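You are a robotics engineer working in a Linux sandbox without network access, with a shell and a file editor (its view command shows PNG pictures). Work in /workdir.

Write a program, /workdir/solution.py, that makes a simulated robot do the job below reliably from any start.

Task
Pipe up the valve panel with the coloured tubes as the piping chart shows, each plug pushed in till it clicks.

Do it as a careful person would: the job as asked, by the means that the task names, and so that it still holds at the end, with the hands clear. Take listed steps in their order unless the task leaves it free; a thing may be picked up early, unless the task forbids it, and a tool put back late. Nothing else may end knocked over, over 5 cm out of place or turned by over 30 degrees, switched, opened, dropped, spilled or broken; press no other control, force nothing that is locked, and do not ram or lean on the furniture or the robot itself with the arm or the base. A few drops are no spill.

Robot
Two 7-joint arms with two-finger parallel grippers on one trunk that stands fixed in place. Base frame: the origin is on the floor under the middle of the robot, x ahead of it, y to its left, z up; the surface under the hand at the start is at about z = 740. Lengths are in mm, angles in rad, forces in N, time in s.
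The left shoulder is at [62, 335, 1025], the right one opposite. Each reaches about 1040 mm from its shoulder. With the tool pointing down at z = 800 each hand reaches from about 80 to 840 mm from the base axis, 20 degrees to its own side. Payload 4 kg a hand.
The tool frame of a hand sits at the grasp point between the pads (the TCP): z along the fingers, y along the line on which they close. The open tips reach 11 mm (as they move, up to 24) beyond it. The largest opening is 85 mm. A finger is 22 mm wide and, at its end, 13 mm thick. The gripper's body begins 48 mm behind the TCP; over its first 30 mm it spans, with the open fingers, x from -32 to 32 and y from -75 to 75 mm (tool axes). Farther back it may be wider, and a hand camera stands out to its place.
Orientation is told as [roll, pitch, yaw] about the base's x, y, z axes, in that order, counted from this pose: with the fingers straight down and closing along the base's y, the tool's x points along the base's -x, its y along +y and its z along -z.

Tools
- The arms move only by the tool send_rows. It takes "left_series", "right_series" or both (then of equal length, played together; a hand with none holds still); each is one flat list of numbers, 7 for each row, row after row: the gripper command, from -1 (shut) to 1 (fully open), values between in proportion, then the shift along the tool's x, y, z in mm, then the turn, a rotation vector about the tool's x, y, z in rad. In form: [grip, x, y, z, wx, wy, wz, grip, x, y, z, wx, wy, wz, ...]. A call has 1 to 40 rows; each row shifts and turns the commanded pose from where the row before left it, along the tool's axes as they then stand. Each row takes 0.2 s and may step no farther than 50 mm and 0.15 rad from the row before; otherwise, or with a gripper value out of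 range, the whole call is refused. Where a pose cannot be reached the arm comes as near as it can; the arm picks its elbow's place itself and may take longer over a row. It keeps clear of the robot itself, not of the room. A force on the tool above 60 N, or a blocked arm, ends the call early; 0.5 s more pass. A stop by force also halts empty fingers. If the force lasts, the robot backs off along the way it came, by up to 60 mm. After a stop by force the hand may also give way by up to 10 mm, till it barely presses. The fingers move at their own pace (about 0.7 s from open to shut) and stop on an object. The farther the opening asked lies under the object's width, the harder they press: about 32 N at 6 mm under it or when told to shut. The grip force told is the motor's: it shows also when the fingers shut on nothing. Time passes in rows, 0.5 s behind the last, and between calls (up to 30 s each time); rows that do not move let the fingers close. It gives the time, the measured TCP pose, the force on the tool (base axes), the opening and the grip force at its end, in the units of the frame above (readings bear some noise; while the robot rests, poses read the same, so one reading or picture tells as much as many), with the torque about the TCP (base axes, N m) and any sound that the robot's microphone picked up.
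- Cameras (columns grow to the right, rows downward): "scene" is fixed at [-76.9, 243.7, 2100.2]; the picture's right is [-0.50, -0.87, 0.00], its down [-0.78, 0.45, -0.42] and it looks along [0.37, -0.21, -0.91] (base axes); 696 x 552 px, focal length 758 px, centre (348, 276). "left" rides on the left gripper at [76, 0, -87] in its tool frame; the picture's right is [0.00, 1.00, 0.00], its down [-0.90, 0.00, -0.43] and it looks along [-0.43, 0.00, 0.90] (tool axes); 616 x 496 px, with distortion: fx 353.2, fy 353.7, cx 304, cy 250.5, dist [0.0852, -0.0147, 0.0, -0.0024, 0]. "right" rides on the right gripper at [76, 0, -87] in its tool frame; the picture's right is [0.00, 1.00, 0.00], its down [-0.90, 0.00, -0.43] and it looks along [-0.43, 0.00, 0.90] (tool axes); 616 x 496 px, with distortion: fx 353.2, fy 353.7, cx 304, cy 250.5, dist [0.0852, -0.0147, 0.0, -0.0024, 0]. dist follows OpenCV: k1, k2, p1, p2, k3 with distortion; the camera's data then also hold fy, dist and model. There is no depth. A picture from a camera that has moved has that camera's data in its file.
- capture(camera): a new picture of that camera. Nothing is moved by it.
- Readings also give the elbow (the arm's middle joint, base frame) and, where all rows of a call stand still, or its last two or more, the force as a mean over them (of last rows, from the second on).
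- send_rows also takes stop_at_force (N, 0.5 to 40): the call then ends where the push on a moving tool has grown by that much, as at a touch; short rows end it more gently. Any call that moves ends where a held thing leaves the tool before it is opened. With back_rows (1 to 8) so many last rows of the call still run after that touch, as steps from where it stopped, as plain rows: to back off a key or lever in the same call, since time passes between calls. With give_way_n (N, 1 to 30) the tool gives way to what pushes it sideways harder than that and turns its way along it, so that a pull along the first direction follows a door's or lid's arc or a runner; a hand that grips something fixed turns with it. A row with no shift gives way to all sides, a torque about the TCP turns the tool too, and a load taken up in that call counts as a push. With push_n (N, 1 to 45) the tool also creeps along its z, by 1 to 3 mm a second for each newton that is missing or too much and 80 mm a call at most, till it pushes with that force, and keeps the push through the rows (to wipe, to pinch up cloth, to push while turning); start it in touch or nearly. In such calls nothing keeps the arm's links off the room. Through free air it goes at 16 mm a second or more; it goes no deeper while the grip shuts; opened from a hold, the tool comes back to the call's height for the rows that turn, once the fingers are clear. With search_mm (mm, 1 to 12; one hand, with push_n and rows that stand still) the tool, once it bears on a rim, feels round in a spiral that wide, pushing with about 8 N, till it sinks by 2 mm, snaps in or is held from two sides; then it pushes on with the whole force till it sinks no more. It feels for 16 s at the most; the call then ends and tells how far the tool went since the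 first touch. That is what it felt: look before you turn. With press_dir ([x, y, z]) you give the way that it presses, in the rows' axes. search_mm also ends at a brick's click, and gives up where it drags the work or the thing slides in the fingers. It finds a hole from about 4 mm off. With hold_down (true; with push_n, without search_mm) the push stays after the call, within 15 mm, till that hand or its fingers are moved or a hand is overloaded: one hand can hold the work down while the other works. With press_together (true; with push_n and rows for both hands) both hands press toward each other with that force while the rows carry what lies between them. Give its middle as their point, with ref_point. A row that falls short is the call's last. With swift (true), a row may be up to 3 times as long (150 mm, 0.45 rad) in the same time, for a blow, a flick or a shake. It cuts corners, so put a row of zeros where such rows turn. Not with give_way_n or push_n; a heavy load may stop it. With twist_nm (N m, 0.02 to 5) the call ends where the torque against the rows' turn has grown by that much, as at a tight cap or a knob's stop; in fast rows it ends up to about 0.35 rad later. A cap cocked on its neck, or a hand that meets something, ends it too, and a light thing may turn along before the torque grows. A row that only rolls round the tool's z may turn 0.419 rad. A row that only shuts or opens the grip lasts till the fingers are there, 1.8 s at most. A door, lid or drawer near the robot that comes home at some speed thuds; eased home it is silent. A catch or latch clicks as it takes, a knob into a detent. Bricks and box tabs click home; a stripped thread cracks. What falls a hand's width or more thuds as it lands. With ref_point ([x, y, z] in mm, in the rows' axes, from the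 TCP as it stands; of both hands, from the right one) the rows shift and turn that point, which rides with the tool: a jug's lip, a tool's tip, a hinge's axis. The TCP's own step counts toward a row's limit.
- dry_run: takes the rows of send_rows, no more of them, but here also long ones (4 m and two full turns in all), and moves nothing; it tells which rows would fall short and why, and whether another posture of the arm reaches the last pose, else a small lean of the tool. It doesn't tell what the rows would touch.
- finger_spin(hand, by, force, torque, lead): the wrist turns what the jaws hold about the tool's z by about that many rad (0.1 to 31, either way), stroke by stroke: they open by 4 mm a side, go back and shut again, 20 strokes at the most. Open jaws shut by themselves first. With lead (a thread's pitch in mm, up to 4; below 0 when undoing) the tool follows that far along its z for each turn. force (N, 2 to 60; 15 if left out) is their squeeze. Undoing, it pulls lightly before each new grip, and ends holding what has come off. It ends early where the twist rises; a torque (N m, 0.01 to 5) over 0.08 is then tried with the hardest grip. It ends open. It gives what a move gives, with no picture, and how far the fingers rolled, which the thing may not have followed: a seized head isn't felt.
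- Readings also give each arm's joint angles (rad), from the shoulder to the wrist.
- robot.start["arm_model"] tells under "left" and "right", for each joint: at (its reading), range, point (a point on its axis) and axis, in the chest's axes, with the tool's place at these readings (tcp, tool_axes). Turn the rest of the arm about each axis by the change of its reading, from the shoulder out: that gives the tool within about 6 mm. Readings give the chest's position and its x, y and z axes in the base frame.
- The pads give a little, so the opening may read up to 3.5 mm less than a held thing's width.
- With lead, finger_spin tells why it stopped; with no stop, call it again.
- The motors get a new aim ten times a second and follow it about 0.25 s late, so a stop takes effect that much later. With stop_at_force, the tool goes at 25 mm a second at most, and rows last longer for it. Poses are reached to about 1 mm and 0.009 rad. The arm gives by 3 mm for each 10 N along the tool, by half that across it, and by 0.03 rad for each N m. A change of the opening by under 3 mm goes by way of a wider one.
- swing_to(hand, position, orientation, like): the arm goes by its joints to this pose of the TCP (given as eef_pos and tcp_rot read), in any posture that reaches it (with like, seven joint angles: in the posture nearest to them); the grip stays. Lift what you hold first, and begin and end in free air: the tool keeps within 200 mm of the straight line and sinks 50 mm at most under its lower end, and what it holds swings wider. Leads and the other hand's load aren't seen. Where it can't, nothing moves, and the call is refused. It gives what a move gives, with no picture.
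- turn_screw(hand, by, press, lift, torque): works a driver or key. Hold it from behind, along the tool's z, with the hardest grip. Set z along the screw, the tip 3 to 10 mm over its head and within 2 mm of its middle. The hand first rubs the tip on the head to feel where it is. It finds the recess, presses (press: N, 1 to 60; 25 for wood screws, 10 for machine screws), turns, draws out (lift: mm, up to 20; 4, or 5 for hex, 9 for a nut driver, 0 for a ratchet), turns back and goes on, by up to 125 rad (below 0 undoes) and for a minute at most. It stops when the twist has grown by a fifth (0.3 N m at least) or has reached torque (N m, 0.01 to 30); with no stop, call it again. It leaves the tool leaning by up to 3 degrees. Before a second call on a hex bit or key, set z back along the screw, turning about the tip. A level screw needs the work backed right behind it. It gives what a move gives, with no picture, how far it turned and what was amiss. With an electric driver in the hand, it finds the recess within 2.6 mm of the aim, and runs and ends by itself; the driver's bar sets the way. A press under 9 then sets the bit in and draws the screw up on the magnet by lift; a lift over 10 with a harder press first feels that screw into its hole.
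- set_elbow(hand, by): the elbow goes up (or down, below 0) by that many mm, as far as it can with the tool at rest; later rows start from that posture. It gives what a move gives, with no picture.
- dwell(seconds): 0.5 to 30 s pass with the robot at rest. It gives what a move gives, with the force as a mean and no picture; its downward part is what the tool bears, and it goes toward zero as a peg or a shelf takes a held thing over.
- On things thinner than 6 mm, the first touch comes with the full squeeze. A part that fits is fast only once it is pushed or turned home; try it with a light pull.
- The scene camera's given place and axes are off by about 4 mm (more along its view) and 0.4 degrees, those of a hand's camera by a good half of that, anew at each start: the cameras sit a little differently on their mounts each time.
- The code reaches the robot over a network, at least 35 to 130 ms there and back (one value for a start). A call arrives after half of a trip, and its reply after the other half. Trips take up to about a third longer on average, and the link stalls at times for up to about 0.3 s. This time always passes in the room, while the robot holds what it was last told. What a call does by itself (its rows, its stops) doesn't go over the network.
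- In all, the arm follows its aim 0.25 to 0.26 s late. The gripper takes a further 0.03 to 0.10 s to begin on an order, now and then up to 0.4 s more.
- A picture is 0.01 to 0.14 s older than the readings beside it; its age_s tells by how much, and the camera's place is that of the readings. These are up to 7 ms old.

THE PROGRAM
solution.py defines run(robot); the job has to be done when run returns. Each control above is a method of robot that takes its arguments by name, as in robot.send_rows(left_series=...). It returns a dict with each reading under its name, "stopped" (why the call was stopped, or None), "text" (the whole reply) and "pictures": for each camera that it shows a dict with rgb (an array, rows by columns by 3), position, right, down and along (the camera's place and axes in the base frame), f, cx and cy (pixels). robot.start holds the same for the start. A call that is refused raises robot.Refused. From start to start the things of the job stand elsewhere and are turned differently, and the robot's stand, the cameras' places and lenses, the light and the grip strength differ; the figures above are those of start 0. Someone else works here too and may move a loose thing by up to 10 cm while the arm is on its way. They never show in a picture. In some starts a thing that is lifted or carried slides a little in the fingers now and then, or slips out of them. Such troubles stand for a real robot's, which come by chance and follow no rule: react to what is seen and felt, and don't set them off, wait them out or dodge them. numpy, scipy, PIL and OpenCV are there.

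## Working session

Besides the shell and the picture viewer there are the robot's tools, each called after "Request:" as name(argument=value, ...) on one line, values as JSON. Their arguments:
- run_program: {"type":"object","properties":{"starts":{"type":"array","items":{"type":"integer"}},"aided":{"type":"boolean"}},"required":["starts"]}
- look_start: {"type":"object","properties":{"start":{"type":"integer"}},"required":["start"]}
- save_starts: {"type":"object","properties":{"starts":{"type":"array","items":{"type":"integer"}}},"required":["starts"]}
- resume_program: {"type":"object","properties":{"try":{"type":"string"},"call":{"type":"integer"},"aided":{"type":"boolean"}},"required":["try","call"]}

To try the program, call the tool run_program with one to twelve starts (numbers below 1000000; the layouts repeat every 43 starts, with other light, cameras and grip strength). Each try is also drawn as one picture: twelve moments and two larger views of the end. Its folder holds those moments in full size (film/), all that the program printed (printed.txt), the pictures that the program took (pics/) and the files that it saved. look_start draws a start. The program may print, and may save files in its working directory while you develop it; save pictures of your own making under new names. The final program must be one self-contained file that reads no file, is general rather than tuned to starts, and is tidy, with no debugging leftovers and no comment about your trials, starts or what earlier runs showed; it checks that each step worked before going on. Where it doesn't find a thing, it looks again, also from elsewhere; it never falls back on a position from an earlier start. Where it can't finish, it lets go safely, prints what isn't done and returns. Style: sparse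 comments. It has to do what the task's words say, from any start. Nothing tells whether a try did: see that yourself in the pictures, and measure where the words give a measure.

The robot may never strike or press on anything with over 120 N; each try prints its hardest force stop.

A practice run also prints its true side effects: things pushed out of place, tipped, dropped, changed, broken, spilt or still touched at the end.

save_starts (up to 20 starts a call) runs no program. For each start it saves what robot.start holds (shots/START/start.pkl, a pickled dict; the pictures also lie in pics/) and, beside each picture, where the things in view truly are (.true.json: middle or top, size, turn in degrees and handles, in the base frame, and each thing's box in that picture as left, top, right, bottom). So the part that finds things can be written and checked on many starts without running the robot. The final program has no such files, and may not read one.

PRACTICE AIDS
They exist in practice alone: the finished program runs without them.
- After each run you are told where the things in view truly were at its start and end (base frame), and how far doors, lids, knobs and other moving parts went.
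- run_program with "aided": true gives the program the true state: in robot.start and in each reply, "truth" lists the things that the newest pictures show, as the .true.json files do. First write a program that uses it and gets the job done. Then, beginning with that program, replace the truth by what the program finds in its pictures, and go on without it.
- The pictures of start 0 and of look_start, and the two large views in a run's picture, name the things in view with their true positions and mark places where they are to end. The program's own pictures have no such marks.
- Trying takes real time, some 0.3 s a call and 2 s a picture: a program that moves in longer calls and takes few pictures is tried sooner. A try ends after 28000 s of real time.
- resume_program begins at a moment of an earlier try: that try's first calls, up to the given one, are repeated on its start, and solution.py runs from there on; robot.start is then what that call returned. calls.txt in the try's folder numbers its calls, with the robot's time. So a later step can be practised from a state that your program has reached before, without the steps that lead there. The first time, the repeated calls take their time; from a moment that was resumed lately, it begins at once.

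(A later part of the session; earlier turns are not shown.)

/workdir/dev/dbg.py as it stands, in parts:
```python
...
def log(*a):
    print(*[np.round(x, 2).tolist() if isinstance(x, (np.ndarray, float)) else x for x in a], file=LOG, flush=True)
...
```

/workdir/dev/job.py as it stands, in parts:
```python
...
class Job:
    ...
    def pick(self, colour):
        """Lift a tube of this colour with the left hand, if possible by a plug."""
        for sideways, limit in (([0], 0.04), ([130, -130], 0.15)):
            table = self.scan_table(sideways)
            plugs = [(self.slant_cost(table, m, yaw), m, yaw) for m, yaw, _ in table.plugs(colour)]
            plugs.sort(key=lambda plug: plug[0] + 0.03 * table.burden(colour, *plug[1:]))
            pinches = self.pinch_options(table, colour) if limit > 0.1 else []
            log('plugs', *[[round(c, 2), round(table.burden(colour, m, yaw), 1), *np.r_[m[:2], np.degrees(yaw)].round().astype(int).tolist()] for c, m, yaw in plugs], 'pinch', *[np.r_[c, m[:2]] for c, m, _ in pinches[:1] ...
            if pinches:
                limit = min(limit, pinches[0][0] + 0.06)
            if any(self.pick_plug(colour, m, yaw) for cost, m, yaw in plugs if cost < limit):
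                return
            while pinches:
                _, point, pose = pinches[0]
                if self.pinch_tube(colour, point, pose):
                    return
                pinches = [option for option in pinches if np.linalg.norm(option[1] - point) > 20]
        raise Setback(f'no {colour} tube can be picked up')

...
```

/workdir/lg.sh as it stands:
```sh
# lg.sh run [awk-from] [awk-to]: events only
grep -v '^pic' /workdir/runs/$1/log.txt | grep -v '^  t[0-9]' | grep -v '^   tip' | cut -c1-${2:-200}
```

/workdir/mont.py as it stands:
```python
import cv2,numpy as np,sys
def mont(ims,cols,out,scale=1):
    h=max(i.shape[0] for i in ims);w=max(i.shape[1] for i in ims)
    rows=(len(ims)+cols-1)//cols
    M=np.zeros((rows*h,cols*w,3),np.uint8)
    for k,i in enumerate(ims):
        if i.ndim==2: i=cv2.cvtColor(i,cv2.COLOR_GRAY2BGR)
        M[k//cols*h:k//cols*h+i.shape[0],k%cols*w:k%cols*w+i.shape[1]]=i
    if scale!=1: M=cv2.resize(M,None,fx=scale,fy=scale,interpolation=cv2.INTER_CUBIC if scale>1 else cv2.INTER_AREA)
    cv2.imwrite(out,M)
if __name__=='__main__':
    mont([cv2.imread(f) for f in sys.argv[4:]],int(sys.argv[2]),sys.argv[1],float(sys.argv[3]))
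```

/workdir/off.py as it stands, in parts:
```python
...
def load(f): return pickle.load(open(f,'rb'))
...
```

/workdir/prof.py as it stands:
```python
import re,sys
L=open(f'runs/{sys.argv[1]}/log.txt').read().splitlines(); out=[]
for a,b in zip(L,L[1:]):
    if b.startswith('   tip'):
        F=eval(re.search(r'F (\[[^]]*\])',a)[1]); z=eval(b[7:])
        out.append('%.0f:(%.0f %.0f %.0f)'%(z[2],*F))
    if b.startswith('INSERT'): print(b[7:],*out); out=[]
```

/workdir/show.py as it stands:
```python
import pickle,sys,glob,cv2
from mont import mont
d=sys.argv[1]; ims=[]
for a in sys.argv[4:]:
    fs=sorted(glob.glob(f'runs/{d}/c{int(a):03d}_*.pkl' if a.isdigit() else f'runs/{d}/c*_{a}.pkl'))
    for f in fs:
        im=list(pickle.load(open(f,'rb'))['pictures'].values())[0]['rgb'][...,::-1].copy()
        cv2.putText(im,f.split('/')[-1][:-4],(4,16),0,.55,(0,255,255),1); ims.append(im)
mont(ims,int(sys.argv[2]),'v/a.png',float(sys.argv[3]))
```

Request:
run_program(starts=[1,8,13,11,2], aided=true)

```text
start 1: the program ran to its end; ended at 819 s after 712 calls; force stops 0; side effects: none; picture: runs/018_start1/film.png
truly, at the start (base frame, mm): yellow tube middle [305.0, -20.0, 743.0]; yellow plug middle [308.0, 123.0, 746.0], turned -109.0 degrees; yellow plug middle [301.0, -164.0, 746.0], turned -122.0 degrees; yellow tube middle [333.0, 72.0, 743.0]; yellow plug middle [323.0, 215.0, 746.0], turned -103.0 degrees; yellow plug middle [344.0, -71.0, 746.0], turned -116.0 degrees; blue tube middle [378.0, -64.0, 743.0]; blue plug middle [365.0, 79.0, 746.0], turned -124.0 degrees; blue plug middle [391.0, -207.0, 746.0], turned -62.0 degrees; blue tube middle [395.0, 55.0, 743.0]; blue plug middle [374.0, 197.0, 746.0], turned -121.0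 degrees; blue plug middle [415.0, -87.0, 746.0], turned -59.0 degrees; red tube middle [461.0, -134.0, 743.0]; red plug middle [442.0, 9.0, 746.0], turned -147.0 degrees; red plug middle [473.0, -277.0, 746.0], turned -162.0 degrees; red tube middle [447.0, 49.0, 743.0]
truly, at the end (base frame, mm): yellow tube middle [609.0, 39.0, 838.0]; yellow plug middle [634.0, 102.0, 793.0], turned -106.0 degrees; yellow plug middle [545.0, 41.0, 793.0], turned -94.0 degrees; yellow tube middle [595.0, 42.0, 818.0]; yellow plug middle [542.0, 97.0, 793.0], turned 90.0 degrees; yellow plug middle [637.0, 46.0, 793.0], turned 133.0 degrees; blue tube middle [596.0, -74.0, 823.0]; blue plug middle [548.0, -14.0, 793.0], turned 82.0 degrees; blue plug middle [643.0, -65.0, 793.0], turned 103.0 degrees; blue tube middle [616.0, -71.0, 838.0]; blue plug middle [551.0, -70.0, 793.0], turned 76.0 degrees; blue plug middle [640.0, -9.0, 793.0], turned 103.0 degrees; red tube middle [608.0, -219.0, 835.0]; red plug middle [557.0, -182.0, 793.0], turned 72.0 degrees; red plug middle [649.0, -177.0, 793.0], turned 74.0 degrees; red tube middle [611.0, -161.0, 828.0]

start 8: the program ran to its end; ended at 930 s after 831 calls; force stops 0; side effects: none; picture: runs/018_start8/film.png
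truly, at the start (base frame, mm): yellow tube middle [256.0, -10.0, 743.0]; yellow plug middle [241.0, 132.0, 746.0], turned -94.0 degrees; yellow plug middle [271.0, -153.0, 746.0], turned -148.0 degrees; yellow tube middle [325.0, 158.0, 743.0]; yellow plug middle [358.0, 298.0, 746.0], turned -104.0 degrees; yellow plug middle [292.0, 19.0, 746.0], turned -150.0 degrees; blue tube middle [340.0, -7.0, 743.0]; blue plug middle [337.0, 136.0, 746.0], turned -57.0 degrees; blue plug middle [353.0, -149.0, 746.0], turned -83.0 degrees; blue tube middle [346.0, 57.0, 745.0]; blue plug middle [385.0, 194.0, 746.0], turned 34.0 degrees; blue plug middle [279.0, -68.0, 746.0], turned -149.0 degrees; red tube middle [398.0, -76.0, 743.0]; red plug middle [407.0, 68.0, 746.0], turned 44.0 degrees; red plug middle [392.0, -219.0, 746.0], turned 135.0 degrees; red tube middle [414.0, 80.0, 743.0]
truly, at the end (base frame, mm): yellow tube middle [548.0, 94.0, 848.0]; yellow plug middle [580.0, 155.0, 793.0], turned 162.0 degrees; yellow plug middle [492.0, 94.0, 793.0], turned 33.0 degrees; yellow tube middle [538.0, 91.0, 823.0]; yellow plug middle [488.0, 150.0, 793.0], turned 93.0 degrees; yellow plug middle [583.0, 99.0, 793.0], turned 87.0 degrees; blue tube middle [563.0, -18.0, 836.0]; blue plug middle [497.0, -17.0, 793.0], turned 85.0 degrees; blue plug middle [586.0, 43.0, 793.0], turned 104.0 degrees; blue tube middle [541.0, -20.0, 819.0]; blue plug middle [589.0, -13.0, 793.0], turned -77.0 degrees; blue plug middle [494.0, 39.0, 793.0], turned -91.0 degrees; red tube middle [559.0, -165.0, 831.0]; red plug middle [503.0, -129.0, 793.0], turned 74.0 degrees; red plug middle [595.0, -124.0, 793.0], turned 103.0 degrees; red tube middle [542.0, -102.0, 849.0]

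start 13: the program ran to its end; ended at 708 s after 621 calls; force stops 0; side effects: none; picture: runs/018_start13/film.png
truly, at the start (base frame, mm): yellow tube middle [265.0, -96.0, 743.0]; yellow plug middle [268.0, 47.0, 746.0], turned -72.0 degrees; yellow plug middle [281.0, -239.0, 746.0], turned -163.0 degrees; yellow tube middle [270.0, -2.0, 743.0]; yellow plug middle [238.0, 138.0, 746.0], turned -86.0 degrees; yellow plug middle [310.0, -140.0, 746.0], turned -169.0 degrees; blue tube middle [315.0, -141.0, 743.0]; blue plug middle [309.0, 3.0, 746.0], turned 121.0 degrees; blue plug middle [321.0, -284.0, 746.0], turned 33.0 degrees; blue tube middle [354.0, 28.0, 743.0]; blue plug middle [345.0, 171.0, 746.0], turned 170.0 degrees; blue plug middle [363.0, -116.0, 746.0], turned 13.0 degrees; red tube middle [371.0, -121.0, 743.0]; red plug middle [372.0, 23.0, 746.0], turned 65.0 degrees; red plug middle [368.0, -264.0, 746.0], turned 118.0 degrees; red tube middle [407.0, -3.0, 743.0]
truly, at the end (base frame, mm): yellow tube middle [384.0, -113.0, 745.0]; yellow plug middle [315.0, 9.0, 746.0], turned -136.0 degrees; yellow plug middle [394.0, -246.0, 749.0], turned -38.0 degrees; yellow tube middle [331.0, -7.0, 746.0]; yellow plug middle [290.0, 130.0, 747.0], turned 16.0 degrees; yellow plug middle [382.0, -134.0, 747.0], turned -127.0 degrees; blue tube middle [568.0, -76.0, 837.0]; blue plug middle [503.0, -69.0, 793.0], turned 76.0 degrees; blue plug middle [597.0, -16.0, 793.0], turned 98.0 degrees; blue tube middle [548.0, -77.0, 822.0]; blue plug middle [505.0, -13.0, 793.0], turned 80.0 degrees; blue plug middle [596.0, -72.0, 793.0], turned 98.0 degrees; red tube middle [553.0, -165.0, 831.0]; red plug middle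 [501.0, -125.0, 793.0], turned 70.0 degrees; red plug middle [594.0, -128.0, 793.0], turned 98.0 degrees; red tube middle [553.0, -221.0, 828.0]
FAILED 1

start 11: the program ran to its end; ended at 677 s after 593 calls; force stops 0; side effects: none; picture: runs/018_start11/film.png
truly, at the start (base frame, mm): yellow tube middle [368.0, -49.0, 743.0]; yellow plug middle [363.0, 94.0, 746.0], turned -106.0 degrees; yellow plug middle [372.0, -193.0, 746.0], turned -119.0 degrees; yellow tube middle [400.0, 118.0, 743.0]; yellow plug middle [408.0, 261.0, 746.0], turned -111.0 degrees; yellow plug middle [392.0, -25.0, 746.0], turned -124.0 degrees; blue tube middle [434.0, -40.0, 743.0]; blue plug middle [428.0, 103.0, 746.0], turned -127.0 degrees; blue plug middle [440.0, -184.0, 746.0], turned -65.0 degrees; blue tube middle [476.0, 141.0, 743.0]; blue plug middle [500.0, 283.0, 746.0], turned -139.0 degrees; blue plug middle [453.0, 0.0, 746.0], turned -77.0 degrees; red tube middle [574.0, -134.0, 743.0]; red plug middle [574.0, 9.0, 746.0], turned 66.0 degrees; red plug middle [581.0, -278.0, 746.0], turned 159.0 degrees; red tube middle [548.0, -15.0, 743.0]
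truly, at the end (base frame, mm): yellow tube middle [368.0, -49.0, 743.0]; yellow plug middle [363.0, 94.0, 746.0], turned -106.0 degrees; yellow plug middle [372.0, -193.0, 746.0], turned -119.0 degrees; yellow tube middle [400.0, 118.0, 743.0]; yellow plug middle [408.0, 261.0, 746.0], turned -111.0 degrees; yellow plug middle [392.0, -25.0, 746.0], turned -124.0 degrees; blue tube middle [434.0, -40.0, 743.0]; blue plug middle [428.0, 103.0, 746.0], turned -127.0 degrees; blue plug middle [440.0, -184.0, 746.0], turned -65.0 degrees; blue tube middle [476.0, 141.0, 743.0]; blue plug middle [500.0, 283.0, 746.0], turned -139.0 degrees; blue plug middle [453.0, 0.0, 746.0], turned -77.0 degrees; red tube middle [570.0, -134.0, 743.0]; red plug middle [571.0, 9.0, 746.0], turned 7.0 degrees; red plug middle [581.0, -277.0, 746.0], turned 174.0 degrees; red tube middle [647.0, -183.0, 823.0]
FAILED 5

start 2: the program ran to its end; ended at 826 s after 783 calls; force stops 0; side effects: none; picture: runs/018_start2/film.png
truly, at the start (base frame, mm): yellow tube middle [352.0, -108.0, 743.0]; yellow plug middle [355.0, 35.0, 746.0], turned -109.0 degrees; yellow plug middle [349.0, -251.0, 746.0], turned -122.0 degrees; yellow tube middle [397.0, 41.0, 743.0]; yellow plug middle [407.0, 185.0, 746.0], turned -52.0 degrees; yellow plug middle [389.0, -102.0, 746.0], turned -142.0 degrees; blue tube middle [473.0, -56.0, 746.0]; blue plug middle [406.0, 71.0, 747.0], turned 24.0 degrees; blue plug middle [532.0, -186.0, 746.0], turned -157.0 degrees; blue tube middle [449.0, 89.0, 744.0]; blue plug middle [448.0, 232.0, 746.0], turned -96.0 degrees; blue plug middle [449.0, -55.0, 747.0], turned -91.0 degrees; red tube middle [465.0, -35.0, 743.0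]; red plug middle [480.0, 108.0, 746.0], turned -28.0 degrees; red plug middle [446.0, -177.0, 746.0], turned -129.0 degrees; red tube middle [551.0, 86.0, 743.0]
truly, at the end (base frame, mm): yellow tube middle [352.0, -108.0, 743.0]; yellow plug middle [355.0, 35.0, 746.0], turned -109.0 degrees; yellow plug middle [349.0, -251.0, 746.0], turned -122.0 degrees; yellow tube middle [416.0, 38.0, 743.0]; yellow plug middle [416.0, 180.0, 746.0], turned -130.0 degrees; yellow plug middle [389.0, -102.0, 746.0], turned 96.0 degrees; blue tube middle [422.0, -134.0, 750.0]; blue plug middle [472.0, -142.0, 747.0], turned 18.0 degrees; blue plug middle [436.0, -29.0, 747.0], turned -44.0 degrees; blue tube middle [646.0, -49.0, 822.0]; blue plug middle [695.0, -43.0, 793.0], turned -81.0 degrees; blue plug middle [602.0, 13.0, 793.0], turned -104.0 degrees; red tube middle [656.0, -194.0, 832.0]; red plug middle [602.0, -155.0, 793.0], turned 70.0 degrees; red plug middle [695.0, -155.0, 793.0], turned 100.0 degrees; red tube middle [638.0, -133.0, 839.0]
FAILED 4
```

```bash
cd /workdir; cat > ev.sh <<'E'
# short events
for r in "$@"; do echo "## $r"; grep -E '^(===|SETBACK|STOP|SOUND|NOREACH|INSERT [a-z]* \[\]|pinch)' /workdir/runs/$r/log.txt | cut -c1-${W:-130} | sed 's/=== TUBE/T/' | awk '/^T /{printf "%s%s", (o?"":"| "), $0 " | "; o=1; next} {if(o)print ""; o=0; print}'; echo; done
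E
sh ev.sh 018_start1 018_start8 018_start13 018_start11 018_start2
```

```text
## 018_start1
| T 6 red t76 | T 5 red t209 | T 3 blue t324 | T 4 blue t448 | T 1 yellow t569 | T 2 yellow t693 | 
## 018_start8
| T 6 red t71 | T 5 red t202 | 
pinch [413.51, -19.85, 746.5] 3.4
NOREACH left [414.0, 109.0, 1296.0] [-77.0, 0.0] left hand would fall short: row 1 (row 1: joint 6 at its end (1 is at the shoulde
| T 3 blue t366 | T 4 blue t481 | T 1 yellow t601 | T 2 yellow t722 | 
NOREACH left [396.0, 126.0, 1064.0] [-77.0, 33.0] left hand would fall short: row 8, 9, 10, 11, 12, 13, 14 (row 8: joint 6, 7 at i
SETBACK t749 a move did not get there [15.1, 26.1]
NOREACH left [407.0, 153.0, 1064.0] [-87.0, 33.0] left hand would fall short: row 8, 9, 10, 11, 12, 13, 14 (row 8: joint 6, 7 at i
SETBACK t755 a move did not get there [15.1, 26.1]
NOREACH left [396.0, 126.0, 1064.0] [-77.0, 33.0] left hand would fall short: row 8, 9, 10, 11, 12, 13, 14 (row 8: joint 6, 7 at i
SETBACK t762 a move did not get there [15.1, 26.1]
NOREACH left [407.0, 153.0, 1064.0] [-87.0, 33.0] left hand would fall short: row 8, 9, 10, 11, 12, 13, 14 (row 8: joint 6, 7 at i
SETBACK t768 a move did not get there [15.1, 26.1]
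NOREACH left [400.0, 133.0, 800.0] [-87.0, 10.0] left hand would fall short: row 6, 7, 8, 9, 10, 11, 12, 13, 14, 15, 16, 17 (row 6
SOUND t776 heard: thud
NOREACH left [480.0, 330.0, 1080.0] [-80.0, 45.0] left hand would fall short: row 8, 9, 10, 11, 12, 13, 14 (row 8: joint 6, 7 at i
NOREACH right [403.0, 65.0, 870.0] [-9.0, 23.0] right hand would fall short: row 5, 6 (row 5: the arm would meet the other arm; sh
INSERT left []

## 018_start13
| T 6 red t90 | T 5 red t212 | T 3 blue t332 | T 4 blue t452 | T 1 yellow t571 | 
NOREACH left [401.0, 113.0, 1064.0] [-82.0, 33.0] left hand would fall short: row 7, 8, 9, 10, 11, 12, 13, 14 (row 7: joint 6, 7 a
SETBACK t597 a move did not get there [14.9, 25.9]
NOREACH left [412.0, 139.0, 1064.0] [-92.0, 33.0] left hand would fall short: row 7, 8, 9, 10, 11, 12, 13 (row 7: joint 6, 7 at it
SETBACK t603 a move did not get there [14.9, 25.9]
NOREACH left [401.0, 113.0, 1064.0] [-82.0, 33.0] left hand would fall short: row 7, 8, 9, 10, 11, 12, 13, 14 (row 7: joint 6, 7 a
SETBACK t609 a move did not get there [14.9, 25.9]
NOREACH left [412.0, 139.0, 1064.0] [-92.0, 33.0] left hand would fall short: row 7, 8, 9, 10, 11, 12, 13 (row 7: joint 6, 7 at it
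SETBACK t615 a move did not get there [14.9, 25.9]
NOREACH left [400.0, 94.0, 800.0] [-92.0, 10.0] left hand would fall short: row 5, 6, 7, 8, 9, 10, 11, 12, 13, 14, 15, 16 (row 5: 
SOUND t623 heard: thud
NOREACH left [480.0, 330.0, 1080.0] [-80.0, 45.0] left hand would fall short: row 8, 9, 10, 11, 12, 13, 14 (row 8: joint 6, 7 at i
NOREACH left [328.0, -7.0, 765.0] [-44.0, -45.0] left hand would fall short: row 9, 10, 11 (row 9: joint 6 at its end (1 is at the
NOREACH left [401.0, 113.0, 1064.0] [-82.0, 33.0] left hand would fall short: row 7, 8, 9, 10, 11, 12, 13 (row 7: joint 6, 7 at it
SETBACK t662 a move did not get there [15.2, 25.9]
NOREACH left [412.0, 139.0, 1064.0] [-92.0, 33.0] left hand would fall short: row 7, 8, 9, 10, 11, 12, 13 (row 7: joint 6, 7 at it
SETBACK t669 a move did not get there [15.2, 25.9]
NOREACH left [401.0, 113.0, 1064.0] [-82.0, 33.0] left hand would fall short: row 7, 8, 9, 10, 11, 12, 13 (row 7: joint 6, 7 at it
SETBACK t675 a move did not get there [15.2, 25.9]
NOREACH left [412.0, 139.0, 1064.0] [-92.0, 33.0] left hand would fall short: row 7, 8, 9, 10, 11, 12, 13 (row 7: joint 6, 7 at it
SETBACK t681 a move did not get there [15.2, 25.9]
NOREACH left [400.0, 94.0, 800.0] [-92.0, 10.0] left hand would fall short: row 5, 6, 7, 8, 9, 10, 11, 12, 13, 14, 15, 16 (row 5: 
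SOUND t688 heard: thud
NOREACH left [480.0, 330.0, 1080.0] [-80.0, 45.0] left hand would fall short: row 8, 9, 10, 11, 12, 13, 14 (row 8: joint 6, 7 at i

## 018_start11
| T 6 red t81 | 
NOREACH left [578.0, -234.0, 764.0] [-90.0, 0.0] left hand would fall short: row 4, 5, 6, 7, 8, 9, 10, 11 (row 4: joint 4, 6 at it
pinch [545.57, 81.97, 746.5] 2.7
NOREACH left [513.0, 123.0, 1266.0] [-81.0, -0.0] right [494.0, 56.0, 1060.0] [-1.0, 45.0] left hand would fall short: row 5, 6, 7
SETBACK t161 a move did not get there [2.4, 14.9]
SOUND t162 heard: thud
NOREACH left [512.0, 26.0, 1197.0] [-80.0, -0.0] left hand would fall short: row 1 (row 1: joint 6 at its end (1 is at the shoulde
NOREACH left [509.0, 81.0, 872.0] [-89.0, 14.0] left hand would fall short: row 4, 5, 6, 7 (row 4: the arm would meet the other ar
NOREACH left [508.0, 86.0, 871.0] [-90.0, 26.0] left hand would fall short: row 5, 6 (row 5: the arm would meet the other arm; sho
INSERT left []
INSERT left []
INSERT left []
INSERT left []
SETBACK t292 a move did not get there [13.2, 14.0]
NOREACH right [483.0, 50.0, 846.0] [5.0, 100.0] right hand would fall short: row 6, 7, 8 (row 6: the arm would meet the robot's bo
| T 5 red t433 | 
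NOREACH left [576.0, -244.0, 764.0] [-90.0, 0.0] left hand would fall short: row 4, 5, 6, 7, 8, 9, 10, 11 (row 4: joint 4, 6 at it
NOREACH left [569.0, -225.0, 765.0] [-82.0, 0.0] left hand would fall short: row 4, 5, 6, 7, 8, 9 (row 4: joint 4, 6 at its end (1
SETBACK t448 no red tube can be picked up [26.2, 25.5]
NOREACH left [452.0, -136.0, 1136.0] [-181.0, -0.0] left hand would fall short: row 1 (row 1: joint 6 at its end (1 is at the shou
NOREACH left [576.0, -246.0, 764.0] [-82.0, 0.0] left hand would fall short: row 4, 5, 6, 7, 8, 9, 10, 11 (row 4: joint 4, 6 at it
NOREACH left [569.0, -227.0, 765.0] [-82.0, 0.0] left hand would fall short: row 4, 5, 6, 7, 8, 9 (row 4: joint 4, 6 at its end (1
SETBACK t478 no red tube can be picked up [26.2, 25.5]
NOREACH left [452.0, -138.0, 1134.0] [-181.0, 0.0] left hand would fall short: row 1 (row 1: joint 6 at its end (1 is at the shoul
NOREACH left [576.0, -246.0, 764.0] [-90.0, 0.0] left hand would fall short: row 3, 4, 5, 6, 7, 8, 9, 10, 11 (row 3: joint 4, 6 at
NOREACH left [569.0, -227.0, 765.0] [-82.0, 0.0] left hand would fall short: row 4, 5, 6, 7, 8, 9 (row 4: joint 4, 6 at its end (1
SETBACK t508 no red tube can be picked up [26.2, 25.5]
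NOREACH left [452.0, -138.0, 1138.0] [-181.0, 0.0] left hand would fall short: row 1 (row 1: joint 6 at its end (1 is at the shoul
NOREACH left [576.0, -246.0, 764.0] [-90.0, 0.0] left hand would fall short: row 3, 4, 5, 6, 7, 8, 9, 10, 11 (row 3: joint 4, 6 at
NOREACH left [569.0, -227.0, 765.0] [-82.0, 0.0] left hand would fall short: row 4, 5, 6, 7, 8, 9 (row 4: joint 4, 6 at its end (1
SETBACK t537 no red tube can be picked up [26.2, 25.5]
NOREACH left [453.0, -137.0, 1136.0] [-181.0, 0.0] left hand would fall short: row 1 (row 1: joint 6 at its end (1 is at the shoul
NOREACH left [576.0, -246.0, 764.0] [-82.0, 0.0] left hand would fall short: row 3, 4, 5, 6, 7, 8, 9, 10, 11 (row 3: joint 4, 6 at
NOREACH left [569.0, -227.0, 765.0] [-82.0, 0.0] left hand would fall short: row 4, 5, 6, 7, 8, 9 (row 4: joint 4, 6 at its end (1
SETBACK t567 no red tube can be picked up [26.2, 25.5]
NOREACH left [453.0, -138.0, 1135.0] [-181.0, 0.0] left hand would fall short: row 1 (row 1: joint 6 at its end (1 is at the shoul
NOREACH left [576.0, -246.0, 764.0] [-82.0, 0.0] left hand would fall short: row 3, 4, 5, 6, 7, 8, 9, 10, 11 (row 3: joint 4, 6 at
NOREACH left [569.0, -227.0, 765.0] [-82.0, 0.0] left hand would fall short: row 4, 5, 6, 7, 8, 9 (row 4: joint 4, 6 at its end (1
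SETBACK t596 no red tube can be picked up [26.2, 25.5]
NOREACH left [454.0, -138.0, 1136.0] [-181.0, 0.0] left hand would fall short: row 1 (row 1: joint 6 at its end (1 is at the shoul
NOREACH left [576.0, -246.0, 764.0] [-90.0, 0.0] left hand would fall short: row 3, 4, 5, 6, 7, 8, 9, 10, 11 (row 3: joint 4, 6 at
NOREACH left [569.0, -227.0, 765.0] [-82.0, 0.0] left hand would fall short: row 4, 5, 6, 7, 8, 9 (row 4: joint 4, 6 at its end (1
SETBACK t626 no red tube can be picked up [26.2, 25.5]
NOREACH left [454.0, -137.0, 1136.0] [-181.0, -0.0] left hand would fall short: row 1 (row 1: joint 6 at its end (1 is at the shou
NOREACH left [576.0, -244.0, 764.0] [-90.0, 0.0] left hand would fall short: row 4, 5, 6, 7, 8, 9, 10, 11 (row 4: joint 4, 6 at it
NOREACH left [569.0, -225.0, 765.0] [-82.0, 0.0] left hand would fall short: row 4, 5, 6, 7, 8, 9 (row 4: joint 4, 6 at its end (1
SETBACK t656 no red tube can be picked up [26.2, 25.5]
NOREACH left [455.0, -138.0, 1134.0] [-181.0, 0.0] left hand would fall short: row 1 (row 1: joint 6 at its end (1 is at the shoul

## 018_start2
| T 6 red t76 | T 5 red t205 | 
pinch [570.27, 192.78, 746.5] 2.8
NOREACH left [501.0, 95.0, 1258.0] [-80.0, 0.0] right [475.0, 46.0, 1060.0] [-0.0, 45.0] left hand would fall short: row 5, 6, 7 (
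SETBACK t276 a move did not get there [2.8, 15.0]
NOREACH left [492.0, 82.0, 866.0] [-89.0, 29.0] left hand would fall short: row 6 (row 6: the arm would meet the other arm; short 
| T 3 blue t391 | T 4 blue t508 | 
pinch [442.27, 32.78, 746.5] 3.2
SETBACK t558 no plug hangs still under the hand [3.2, 44.2]
SETBACK t584 no plug hangs still under the hand [3.2, 44.2]
SETBACK t608 no plug hangs still under the hand [3.2, 44.2]
SETBACK t633 no plug hangs still under the hand [3.2, 44.2]
pinch [508.27, 14.78, 746.5] 2.7
NOREACH right [388.0, 63.0, 896.0] [-15.0, 45.0] right hand would fall short: row 9 (row 9: the arm would meet the robot's body; s
SETBACK t692 a move did not get there [2.7, 44.2]
SETBACK t716 no plug hangs still under the hand [2.7, 44.2]
NOREACH left [500.0, 94.0, 1244.0] [-80.0, 0.0] right [482.0, 51.0, 1060.0] [0.0, 41.0] left hand would fall short: row 6, 7 (row 
SETBACK t767 a move did not get there [2.7, 14.4]
SOUND t769 heard: thud
SETBACK t797 no plug hangs still under the hand [44.0, 14.4]
```

```bash
cd /workdir && grep -E '^(===|plugs|close|pinch|touch|SETBACK|pic c.*_[tnpx]$)' runs/018_start2/log.txt | sed -n '/TUBE 3/,$p' | cut -c1-170 | tr '\n' ';' | sed 's/pic //g'; echo; grep -E '^(===|plugs)' runs/018_start11/log.txt | head -7 | cut -c1-200; sh lg.sh 018_start2 130 | sed -n '/TUBE 4/,$p' | grep hanging | sed -n '1,3p;18,40p'
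```

```text
=== TUBE 3 blue t391;c069_left_t;plugs [np.float32(0.0), np.float64(0.3), 442, 233, 84] [np.float32(0.0), np.float64(0.7), 441, -54, 280] [np.float32(0.16), np.float64(0.4), 417, 69, 124] [inf, np.float6;c070_left_p;close [443.36, 231.94, 746.5] 81.75 [0.91, 0.73] cost 0.03 TRUE [-1.4, 0.1, -0.5] tilt 90;touch -0.21;=== TUBE 4 blue t508;c084_left_t;plugs [np.float32(0.09), np.float64(0.0), 419, 68, 124] [inf, np.float64(0.0), 535, -195, 284] pinch;c085_left_t;c086_left_t;plugs [np.float32(0.08), np.float64(0.0), 419, 69, 124] [inf, np.float64(0.0), 535, -191, 284] pinch [0.0, 444.27, 30.78];c087_left_n;touch -0.5;pinch [442.27, 32.78, 746.5] 3.2;SETBACK t558 no plug hangs still under the hand [3.2, 44.2];c098_scene_x;SETBACK t584 no plug hangs still under the hand [3.2, 44.2];c109_scene_x;SETBACK t608 no plug hangs still under the hand [3.2, 44.2];c120_scene_x;SETBACK t633 no plug hangs still under the hand [3.2, 44.2];c131_scene_x;c132_left_t;plugs [np.float64(0.14), np.float64(0.0), 407, 109, 208] [inf, np.float64(0.0), 480, -20, 232] pinch;c133_left_t;c134_left_t;plugs [np.float64(0.15), np.float64(0.0), 408, 107, 208] [inf, np.float64(0.0), 481, -21, 232] pinch [0.0, 508.27, 14.78];c135_left_n;touch 1.1;pinch [508.27, 14.78, 746.5] 2.7;SETBACK t692 a move did not get there [2.7, 44.2];c136_scene_x;SETBACK t716 no plug hangs still under the hand [2.7, 44.2];c149_scene_x;SETBACK t767 a move did not get there [2.7, 14.4];c178_scene_x;SETBACK t797 no plug hangs still under the hand [44.0, 14.4];c191_scene_x;
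=== TUBE 6 red t81
plugs [inf, np.float64(0.0), 551, -161, 272] [inf, np.float64(0.0), 574, 8, 88] [inf, np.float64(0.0), 548, 128, 88] [inf, np.float64(0.0), 580, -281, 276] pinch
plugs [inf, np.float64(0.0), 551, -159, 268] [inf, np.float64(0.0), 581, -280, 276] [inf, np.float64(0.0), 548, 127, 88] [inf, np.float64(0.0), 573, 7, 92] pinch [0.0, 577.57, -234.03]
=== TUBE 5 red t433
plugs [inf, np.float64(0.0), 571, 8, 88] [inf, np.float64(0.0), 580, -280, 280] pinch
plugs [inf, np.float64(0.0), 571, 8, 88] [inf, np.float64(0.0), 580, -278, 276] pinch [0.01, 575.57, -244.03]
plugs [inf, np.float64(0.0), 571, 8, 88] [inf, np.float64(0.0), 581, -279, 280] pinch
hanging [499.42, 19.68, 832.67] tilt 43 [0.45, 0.54] [0.0, 0.0] TRUE [-17.4, 84.3, 4.3] tilt 4
hanging [485.21, 99.28, 836.81] tilt 3 [0.31, 0.87] [0.0, 0.68] TRUE [-2.2, 0.7, 0.2] tilt 3
hanging [499.5, 20.26, 832.64] tilt 42 [0.44, 0.54] [0.0, 0.0] TRUE [-14.5, 73.7, 3.4] tilt 2
hanging [495.97, 25.97, 832.54] tilt 42 [0.48, 0.53] [0.0, 0.0] TRUE [-3.0, 96.0, 2.5] tilt 3
hanging [496.39, 25.83, 832.37] tilt 44 [0.47, 0.53] [0.0, 0.0] TRUE [-3.4, 96.2, 2.6] tilt 3
hanging [496.16, 25.8, 832.41] tilt 43 [0.47, 0.54] [0.0, 0.0] TRUE [-3.2, 96.2, 2.6] tilt 3
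hanging [495.79, 16.18, 834.01] tilt 43 [0.51, 0.52] [0.0, 0.0] TRUE [-1.8, 104.8, 5.0] tilt 6
hanging [495.24, 16.33, 834.17] tilt 44 [0.5, 0.53] [0.0, 0.0] TRUE [-5.2, 101.7, 4.8] tilt 8
hanging [488.71, 120.86, 840.02] tilt 2 [0.6, 0.78] [0.0, 0.67] TRUE [-2.7, -1.9, -1.0] tilt 8
hanging [494.99, 16.56, 834.27] tilt 44 [0.5, 0.52] [0.0, 0.0] TRUE [-5.0, 104.4, 4.7] tilt 7
hanging [494.8, 16.28, 834.28] tilt 43 [0.51, 0.52] [0.0, 0.0] TRUE [-6.8, 103.7, 4.7] tilt 8
hanging [495.48, 16.18, 834.07] tilt 43 [0.5, 0.53] [0.0, 0.0] TRUE [-3.5, 104.8, 4.9] tilt 7
hanging [504.5, 18.95, 829.31] tilt 40 [0.48, 0.56] [0.0, 0.0] TRUE [-21.5, 74.0, 10.7] tilt 7
hanging [504.48, 18.95, 829.21] tilt 40 [0.48, 0.56] [0.0, 0.0] TRUE [-21.5, 74.0, 10.8] tilt 7
hanging [485.13, 93.59, 838.31] tilt 6 [0.66, 0.84] [0.0, 0.68] TRUE [-2.1, -0.6, 1.7] tilt 7
hanging [504.61, 18.96, 829.15] tilt 40 [0.48, 0.56] [0.0, 0.0] TRUE [-21.6, 74.0, 10.8] tilt 7
hanging [485.14, 93.61, 838.29] tilt 6 [0.65, 0.84] [0.0, 0.67] TRUE [-2.1, -0.6, 1.7] tilt 7
hanging [485.44, 93.78, 838.43] tilt 1 [0.64, 0.83] [0.0, 0.64] TRUE [-2.4, -0.8, 1.6] tilt 7
hanging [495.02, 51.89, 844.7] tilt 25 [0.48, 0.8] [0.0, 0.55] TRUE [-4.0, 0.1, 4.3] tilt 7
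hanging [492.57, 50.51, 846.82] tilt 6 [0.61, 0.78] [0.0, 0.73] TRUE [-1.6, 0.5, 2.2] tilt 7
hanging [492.37, 50.58, 846.85] tilt 6 [0.62, 0.78] [0.0, 0.73] TRUE [-1.4, 0.4, 2.2] tilt 7
hanging [495.73, 50.57, 845.85] tilt 23 [0.51, 0.82] [0.0, 0.58] TRUE [-4.7, 0.4, 3.2] tilt 7
hanging [496.19, 50.48, 847.41] tilt 4 [0.27, 0.81] [0.0, 0.77] TRUE [-5.2, 0.5, 1.6] tilt 7
hanging [496.05, 50.47, 847.46] tilt 4 [0.28, 0.81] [0.0, 0.77] TRUE [-5.1, 0.5, 1.5] tilt 7
hanging [492.81, 50.47, 847.89] tilt 7 [0.63, 0.8] [0.0, 0.79] TRUE [-1.8, 0.5, 1.1] tilt 7
hanging [492.81, 50.44, 847.91] tilt 7 [0.62, 0.8] [0.0, 0.79] TRUE [-1.8, 0.6, 1.1] tilt 7
```

```bash
cd /workdir && python3 show.py 018_start2 3 0.75 84 87 90 91 132 140
```

```text
(no output)
```

View /workdir/v/a.png

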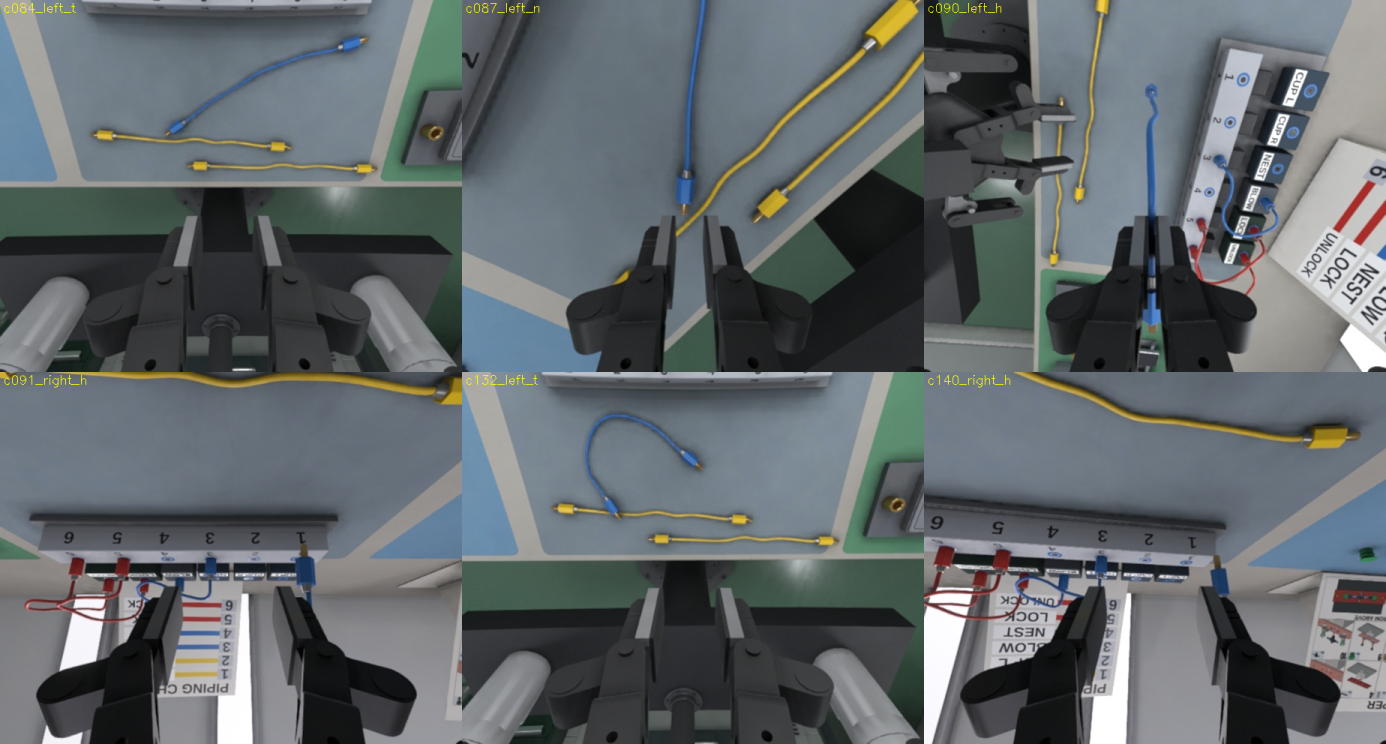

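```bash
cd /workdir && ls shots/3/ shots/3/pics; python3 - <<'E'
import json,glob,numpy as np
T={}
for f in glob.glob('shots/3/pics/*.true.json'):
    d=json.load(open(f)); print(f, [t['name'] for t in (d if isinstance(d,list) else d['things'])])
E
grep -h '^  t.* l ' runs/018_start13/log.txt | awk '{t=substr($1,2)+0} t>565&&t<604' | sed 's/F \[[^]]*\]//' | cut -c1-130
```

```text
shots/3/:
pics
start.pkl

shots/3/pics:
000_left.json
000_left.png
000_left.true.json
000_right.json
000_right.png
000_right.true.json
000_scene.json
000_scene.png
000_scene.true.json
shots/3/pics/000_scene.true.json ['yellow tube', 'yellow plug', 'yellow plug', 'yellow tube', 'yellow plug', 'yellow plug', 'blue tube', 'blue plug', 'blue plug', 'blue tube', 'blue plug', 'blue plug', 'red tube', 'red plug', 'red plug', 'red tube']
shots/3/pics/000_right.true.json ['yellow tube', 'yellow plug', 'yellow plug', 'yellow tube', 'yellow plug', 'yellow plug', 'blue tube', 'blue plug', 'blue plug', 'blue tube', 'blue plug', 'blue plug', 'red tube', 'red plug', 'red plug', 'red tube']
shots/3/pics/000_left.true.json ['yellow tube', 'yellow plug', 'yellow plug', 'yellow tube', 'yellow plug', 'yellow plug', 'blue tube', 'blue plug', 'blue plug', 'blue tube', 'blue plug', 'blue plug', 'red tube', 'red plug', 'red plug', 'red tube']
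  t570.6 l [445.1, 76.7, 1032.1] [-77, 45]  o 25.7 q [-0.7, 0.4, -1.0, 2.0, -0.6, 0.7, -1.6] ez 1418
  t575.2 l [344.5, -35.3, 1089.9] [-182, 0]  o 25.7 q [0.3, 0.5, -1.0, 1.2, 0.4, 1.6, -1.2] ez 1391
  t576.2 l [344.4, -35.3, 1089.7] [-182, 0]  o 25.7 q [0.3, 0.5, -1.0, 1.2, 0.4, 1.6, -1.2] ez 1391
  t582.2 l [268.2, -173.2, 833.5] [-260, -45]  o 25.7 q [0.3, 1.0, -1.1, 2.2, 2.5, 0.7, -1.8] ez 1253
  t583.2 l [268.2, -173.2, 833.5] [-260, -45]  o 25.7 q [0.3, 1.0, -1.1, 2.2, 2.5, 0.7, -1.8] ez 1253
  t585.4 l [278.5, -219.2, 780.7] [-260, -45]  o 25.7 q [0.4, 1.2, -1.0, 2.1, 2.5, 0.7, -1.8] ez 1189
  t587.4 l [278.5, -219.9, 765.3] [-260, -45]  o 25.7 q [0.4, 1.2, -1.0, 2.1, 2.6, 0.7, -1.8] ez 1175 stopped in row 6 (left hand)
  t588.1 l [276.7, -219.8, 765.7] [-260, -45]  o 25.7 q [0.4, 1.2, -1.0, 2.1, 2.6, 0.7, -1.8] ez 1175
  t589.1 l [276.8, -219.8, 765.9] [-260, -45]  o 14.9 q [0.4, 1.2, -1.0, 2.1, 2.6, 0.7, -1.8] ez 1175
  t593.1 l [270.3, -180.6, 934.5] [-260, -45]  o 14.9 q [0.3, 0.6, -1.0, 2.1, 2.1, 0.3, -1.6] ez 1363
  t596.6 l [333.2, -121.3, 1051.2] [-259, -23]  o 14.9 q [1.3, 0.3, 0.5, 1.6, 2.7, -1.0, -2.4] ez 1427
  t602.9 l [333.1, -122.2, 1060.9] [-259, -23]  o 14.9 q [1.3, 0.3, 0.5, 1.6, 2.7, -1.0, -2.4] ez 1430
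```

```bash
cd /workdir && sed -i 's/\[round(c, 2), round(table.burden(colour, m, yaw), 1),/[round(float(c), 2), round(float(table.burden(colour, m, yaw)), 1),/' dev/job.py; sh lg.sh 018_start11 150 | sed -n '/t162/,/TUBE 5/p' | grep -v NOREACH | cut -c1-140; python3 prof.py 018_start11
```

```text
SOUND t162 heard: thud
hanging [479.55, 42.83, 847.37] tilt 32 [0.86, 0.83] [0.75, 0.49] TRUE [-26.5, -42.8, -101.4] tilt 90
hanging [505.76, 79.57, 848.01] tilt 15 [0.86, 0.81] [0.79, 0.25] TRUE [-77.8, 23.4, -102.0] tilt 90
hanging [505.74, 79.79, 848.05] tilt 15 [0.85, 0.81] [0.79, 0.27] TRUE [-77.7, 23.2, -102.0] tilt 90
hanging [506.65, 79.38, 846.58] tilt 31 [0.89, 0.86] [0.73, 0.54] TRUE [-78.7, 23.6, -100.6] tilt 90
hanging [506.68, 79.38, 846.54] tilt 32 [0.89, 0.86] [0.74, 0.54] TRUE [-78.7, 23.6, -100.5] tilt 90
gauge tip [-3.64, 6.88, 13.76] grip [5.56, -1.3, 21.8] turn 8 [[1.7, -0.6, 1], [-1.5, 0.9, 5]] [0.85, 0.89, 0.58, 0.74] TRUE [-121.5, -130.8
gauge tip [0.19, -0.68, 9.49] grip [5.73, -1.24, 21.08] turn 12 [[0.2, -1.2, 1], [-1.4, 0.9, 5]] [0.82, 0.87, 0.57, 0.69] TRUE [-124.9, -126
INSERT left []
gauge tip [0.08, -0.53, 10.71] grip [6.1, -0.79, 22.9] turn 12 [[-0.5, 0.2, 1], [-1.3, 0.9, 5]] [0.78, 0.86, 0.61, 0.69] TRUE [-124.8, -126.
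INSERT left []
INSERT left []
INSERT left []
SETBACK t292 a move did not get there [13.2, 14.0]
hanging [464.95, 91.2, 869.9] tilt 55 [0.83, 0.71] [0.65, 0.34] TRUE [-36.9, 11.8, -123.9] tilt 90
hanging [515.41, 54.24, 844.98] tilt 55 [0.86, 0.61] [0.7, 0.0] TRUE [55.6, -45.2, -99.0] tilt 90
hanging [506.34, 52.66, 845.92] tilt 54 [0.84, 0.7] [0.68, 0.0] TRUE [-53.3, -52.7, -99.9] tilt 90
hanging [508.26, 52.26, 845.72] tilt 54 [0.84, 0.69] [0.68, 0.0] TRUE [-55.3, -52.3, -99.7] tilt 90
hanging [508.45, 52.4, 845.91] tilt 55 [0.84, 0.76] [0.67, 0.0] TRUE [62.6, -43.4, -99.9] tilt 90
hanging [508.46, 52.39, 845.88] tilt 55 [0.84, 0.76] [0.67, 0.0] TRUE [62.5, -43.4, -99.9] tilt 90
gauge tip [7.52, -11.06, 21.07] grip [-2.42, 5.02, 31.59] turn 0 [[-5.4, -0.8, 1], [-3.1, -0.7, 5]] [0.91, 0.87, 0.0, 0.64] TRUE [-132.3, -1
gauge tip [0.24, -2.36, 9.17] grip [-4.09, 6.25, 29.97] turn 1 [[-4.2, -0.8, 1], [-3.1, -0.7, 5]] [0.93, 0.87, 0.0, 0.47] TRUE [-125.0, -123
gauge tip [-0.09, 0.64, 8.81] grip [-2.75, 5.7, 31.58] turn 0 [[-5.4, 1.7, 1], [-3.1, -0.7, 5]] [0.93, 0.82, 0.0, 0.61] TRUE [-124.6, -126.4
INSERT left ['heard: snap']
gauge tip [10.66, -2.67, 10.2] grip [1.7, 0.73, 31.26] turn -7 [[-4.2, 1.2, 1], [-4.3, -1.0, 1]] [0.84, 0.6, 0.51, 0.52] TRUE [-41.1, -125.2
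gauge tip [0.06, -0.07, 10.13] grip [2.08, 1.16, 29.51] turn -12 [[-5.2, 1.2, 1], [-4.2, -1.1, 1]] [0.84, 0.55, 0.58, 0.51] TRUE [-31.0, -12
gauge tip [0.69, -0.2, 9.76] grip [2.25, 1.45, 28.67] turn -18 [[-5.1, -0.5, 1], [-4.2, -1.1, 1]] [0.85, 0.61, 0.61, 0.6] TRUE [-31.3, -127.
INSERT right ['heard: snap']
=== TUBE 5 red t433Traceback (most recent call last):
  File "/workdir/prof.py", line 5, in <module>
    F=eval(re.search(r'F (\[[^]]*\])',a)[1]); z=eval(b[7:])
                                                ~~~~^^^^^^^
  File "<string>", line 1, in <module>
NameError: name 'np' is not defined
```

```bash
cd /workdir && python3 - <<'E'
import re
for l in open('runs/018_start11/log.txt'):
    if l.startswith('pic') and l.strip()[-1] in 'gbx': print(l.split()[1],end=' ')
    if l.startswith('INSERT'): print(l.strip())
    if 'TUBE 5' in l: break
E
```

```text
c028_scene_x c039_right_b c040_left_g c041_right_g c042_left_g c043_right_g INSERT left []
c044_left_g c045_right_g INSERT left []
INSERT left []
INSERT left []
c046_scene_x c059_right_b c060_left_g c061_right_g c062_left_g c063_right_g c064_left_g c065_right_g INSERT left ['heard: snap']
c066_left_b c067_right_g c068_left_g c069_right_g c070_left_g c071_right_g c072_left_g INSERT right ['heard: snap']
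```

```bash
cd /workdir && sed -i "s/z=eval(b\[7:\])/z=eval(b[7:].replace('np.float64',''))/" prof.py; python3 prof.py 018_start11 | cut -c1-260; python3 prof.py 018_start8 | tail -3| cut -c1-260; python3 show.py 018_start11 3 0.75 42 43 46 60 71 72
```

```text
left [] 2:(0 0 1) 0:(0 -2 3) -0:(-1 -0 5) -1:(-1 0 7) -2:(-1 -1 8) -3:(0 -1 10)
left [] 1:(0 -1 -0) -1:(-1 -0 2) -2:(-2 0 4) -3:(-0 -1 5) -5:(-1 0 7) -5:(-1 0 9) -6:(-1 0 10) -7:(-1 0 12) -8:(-1 1 14) -8:(-0 -1 14) -12:(-2 1 16) -12:(-2 1 16) -12:(-1 1 18) -13:(-1 1 19)
left [] -18:(3 1 0) -18:(2 2 3) -18:(-1 3 6) -18:(1 1 7) -18:(1 0 9) -20:(-2 2 12) -21:(2 -1 12) -21:(-2 2 15) -21:(-2 1 17) -21:(-0 0 19)
left [] -25:(3 -1 3) -25:(1 0 5) -25:(-2 2 9) -25:(-1 2 11) -25:(-0 1 13) -25:(-2 2 17) -25:(-0 1 18) -25:(0 0 19)
left ['heard: snap'] -1:(0 -0 -0) -1:(-0 0 2) -1:(-1 1 5) -6:(1 -1 4) -8:(-0 -1 4) -9:(-1 1 6) -9:(-1 1 7) -8:(1 -0 9) -10:(-1 1 11) -10:(-0 0 12) -14:(1 -1 10)
right ['heard: snap'] -1:(-0 -0 -0) -2:(0 -0 0) -5:(-0 -0 1) -5:(-1 -0 4) -8:(-1 -0 3) -10:(-1 0 5) -9:(-1 -0 8) -9:(-1 -1 10) -14:(-0 0 10)
left [] 1:(-0 0 -0) 1:(-1 1 4) 1:(-0 -0 7) 1:(-2 1 11)
left ['heard: snap'] 2:(-0 -0 -0) -1:(0 -0 1) -3:(-2 -0 4) -4:(1 0 3) -6:(0 1 5) -6:(0 1 7) -7:(-0 0 10) -12:(-1 1 9)
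right ['heard: snap'] -1:(-0 0 -0) -2:(-2 1 2) -3:(-1 -0 4) -5:(-2 -0 5) -7:(-1 -0 7) -7:(-1 -1 9) -7:(-1 -2 11) -11:(1 1 11)
```

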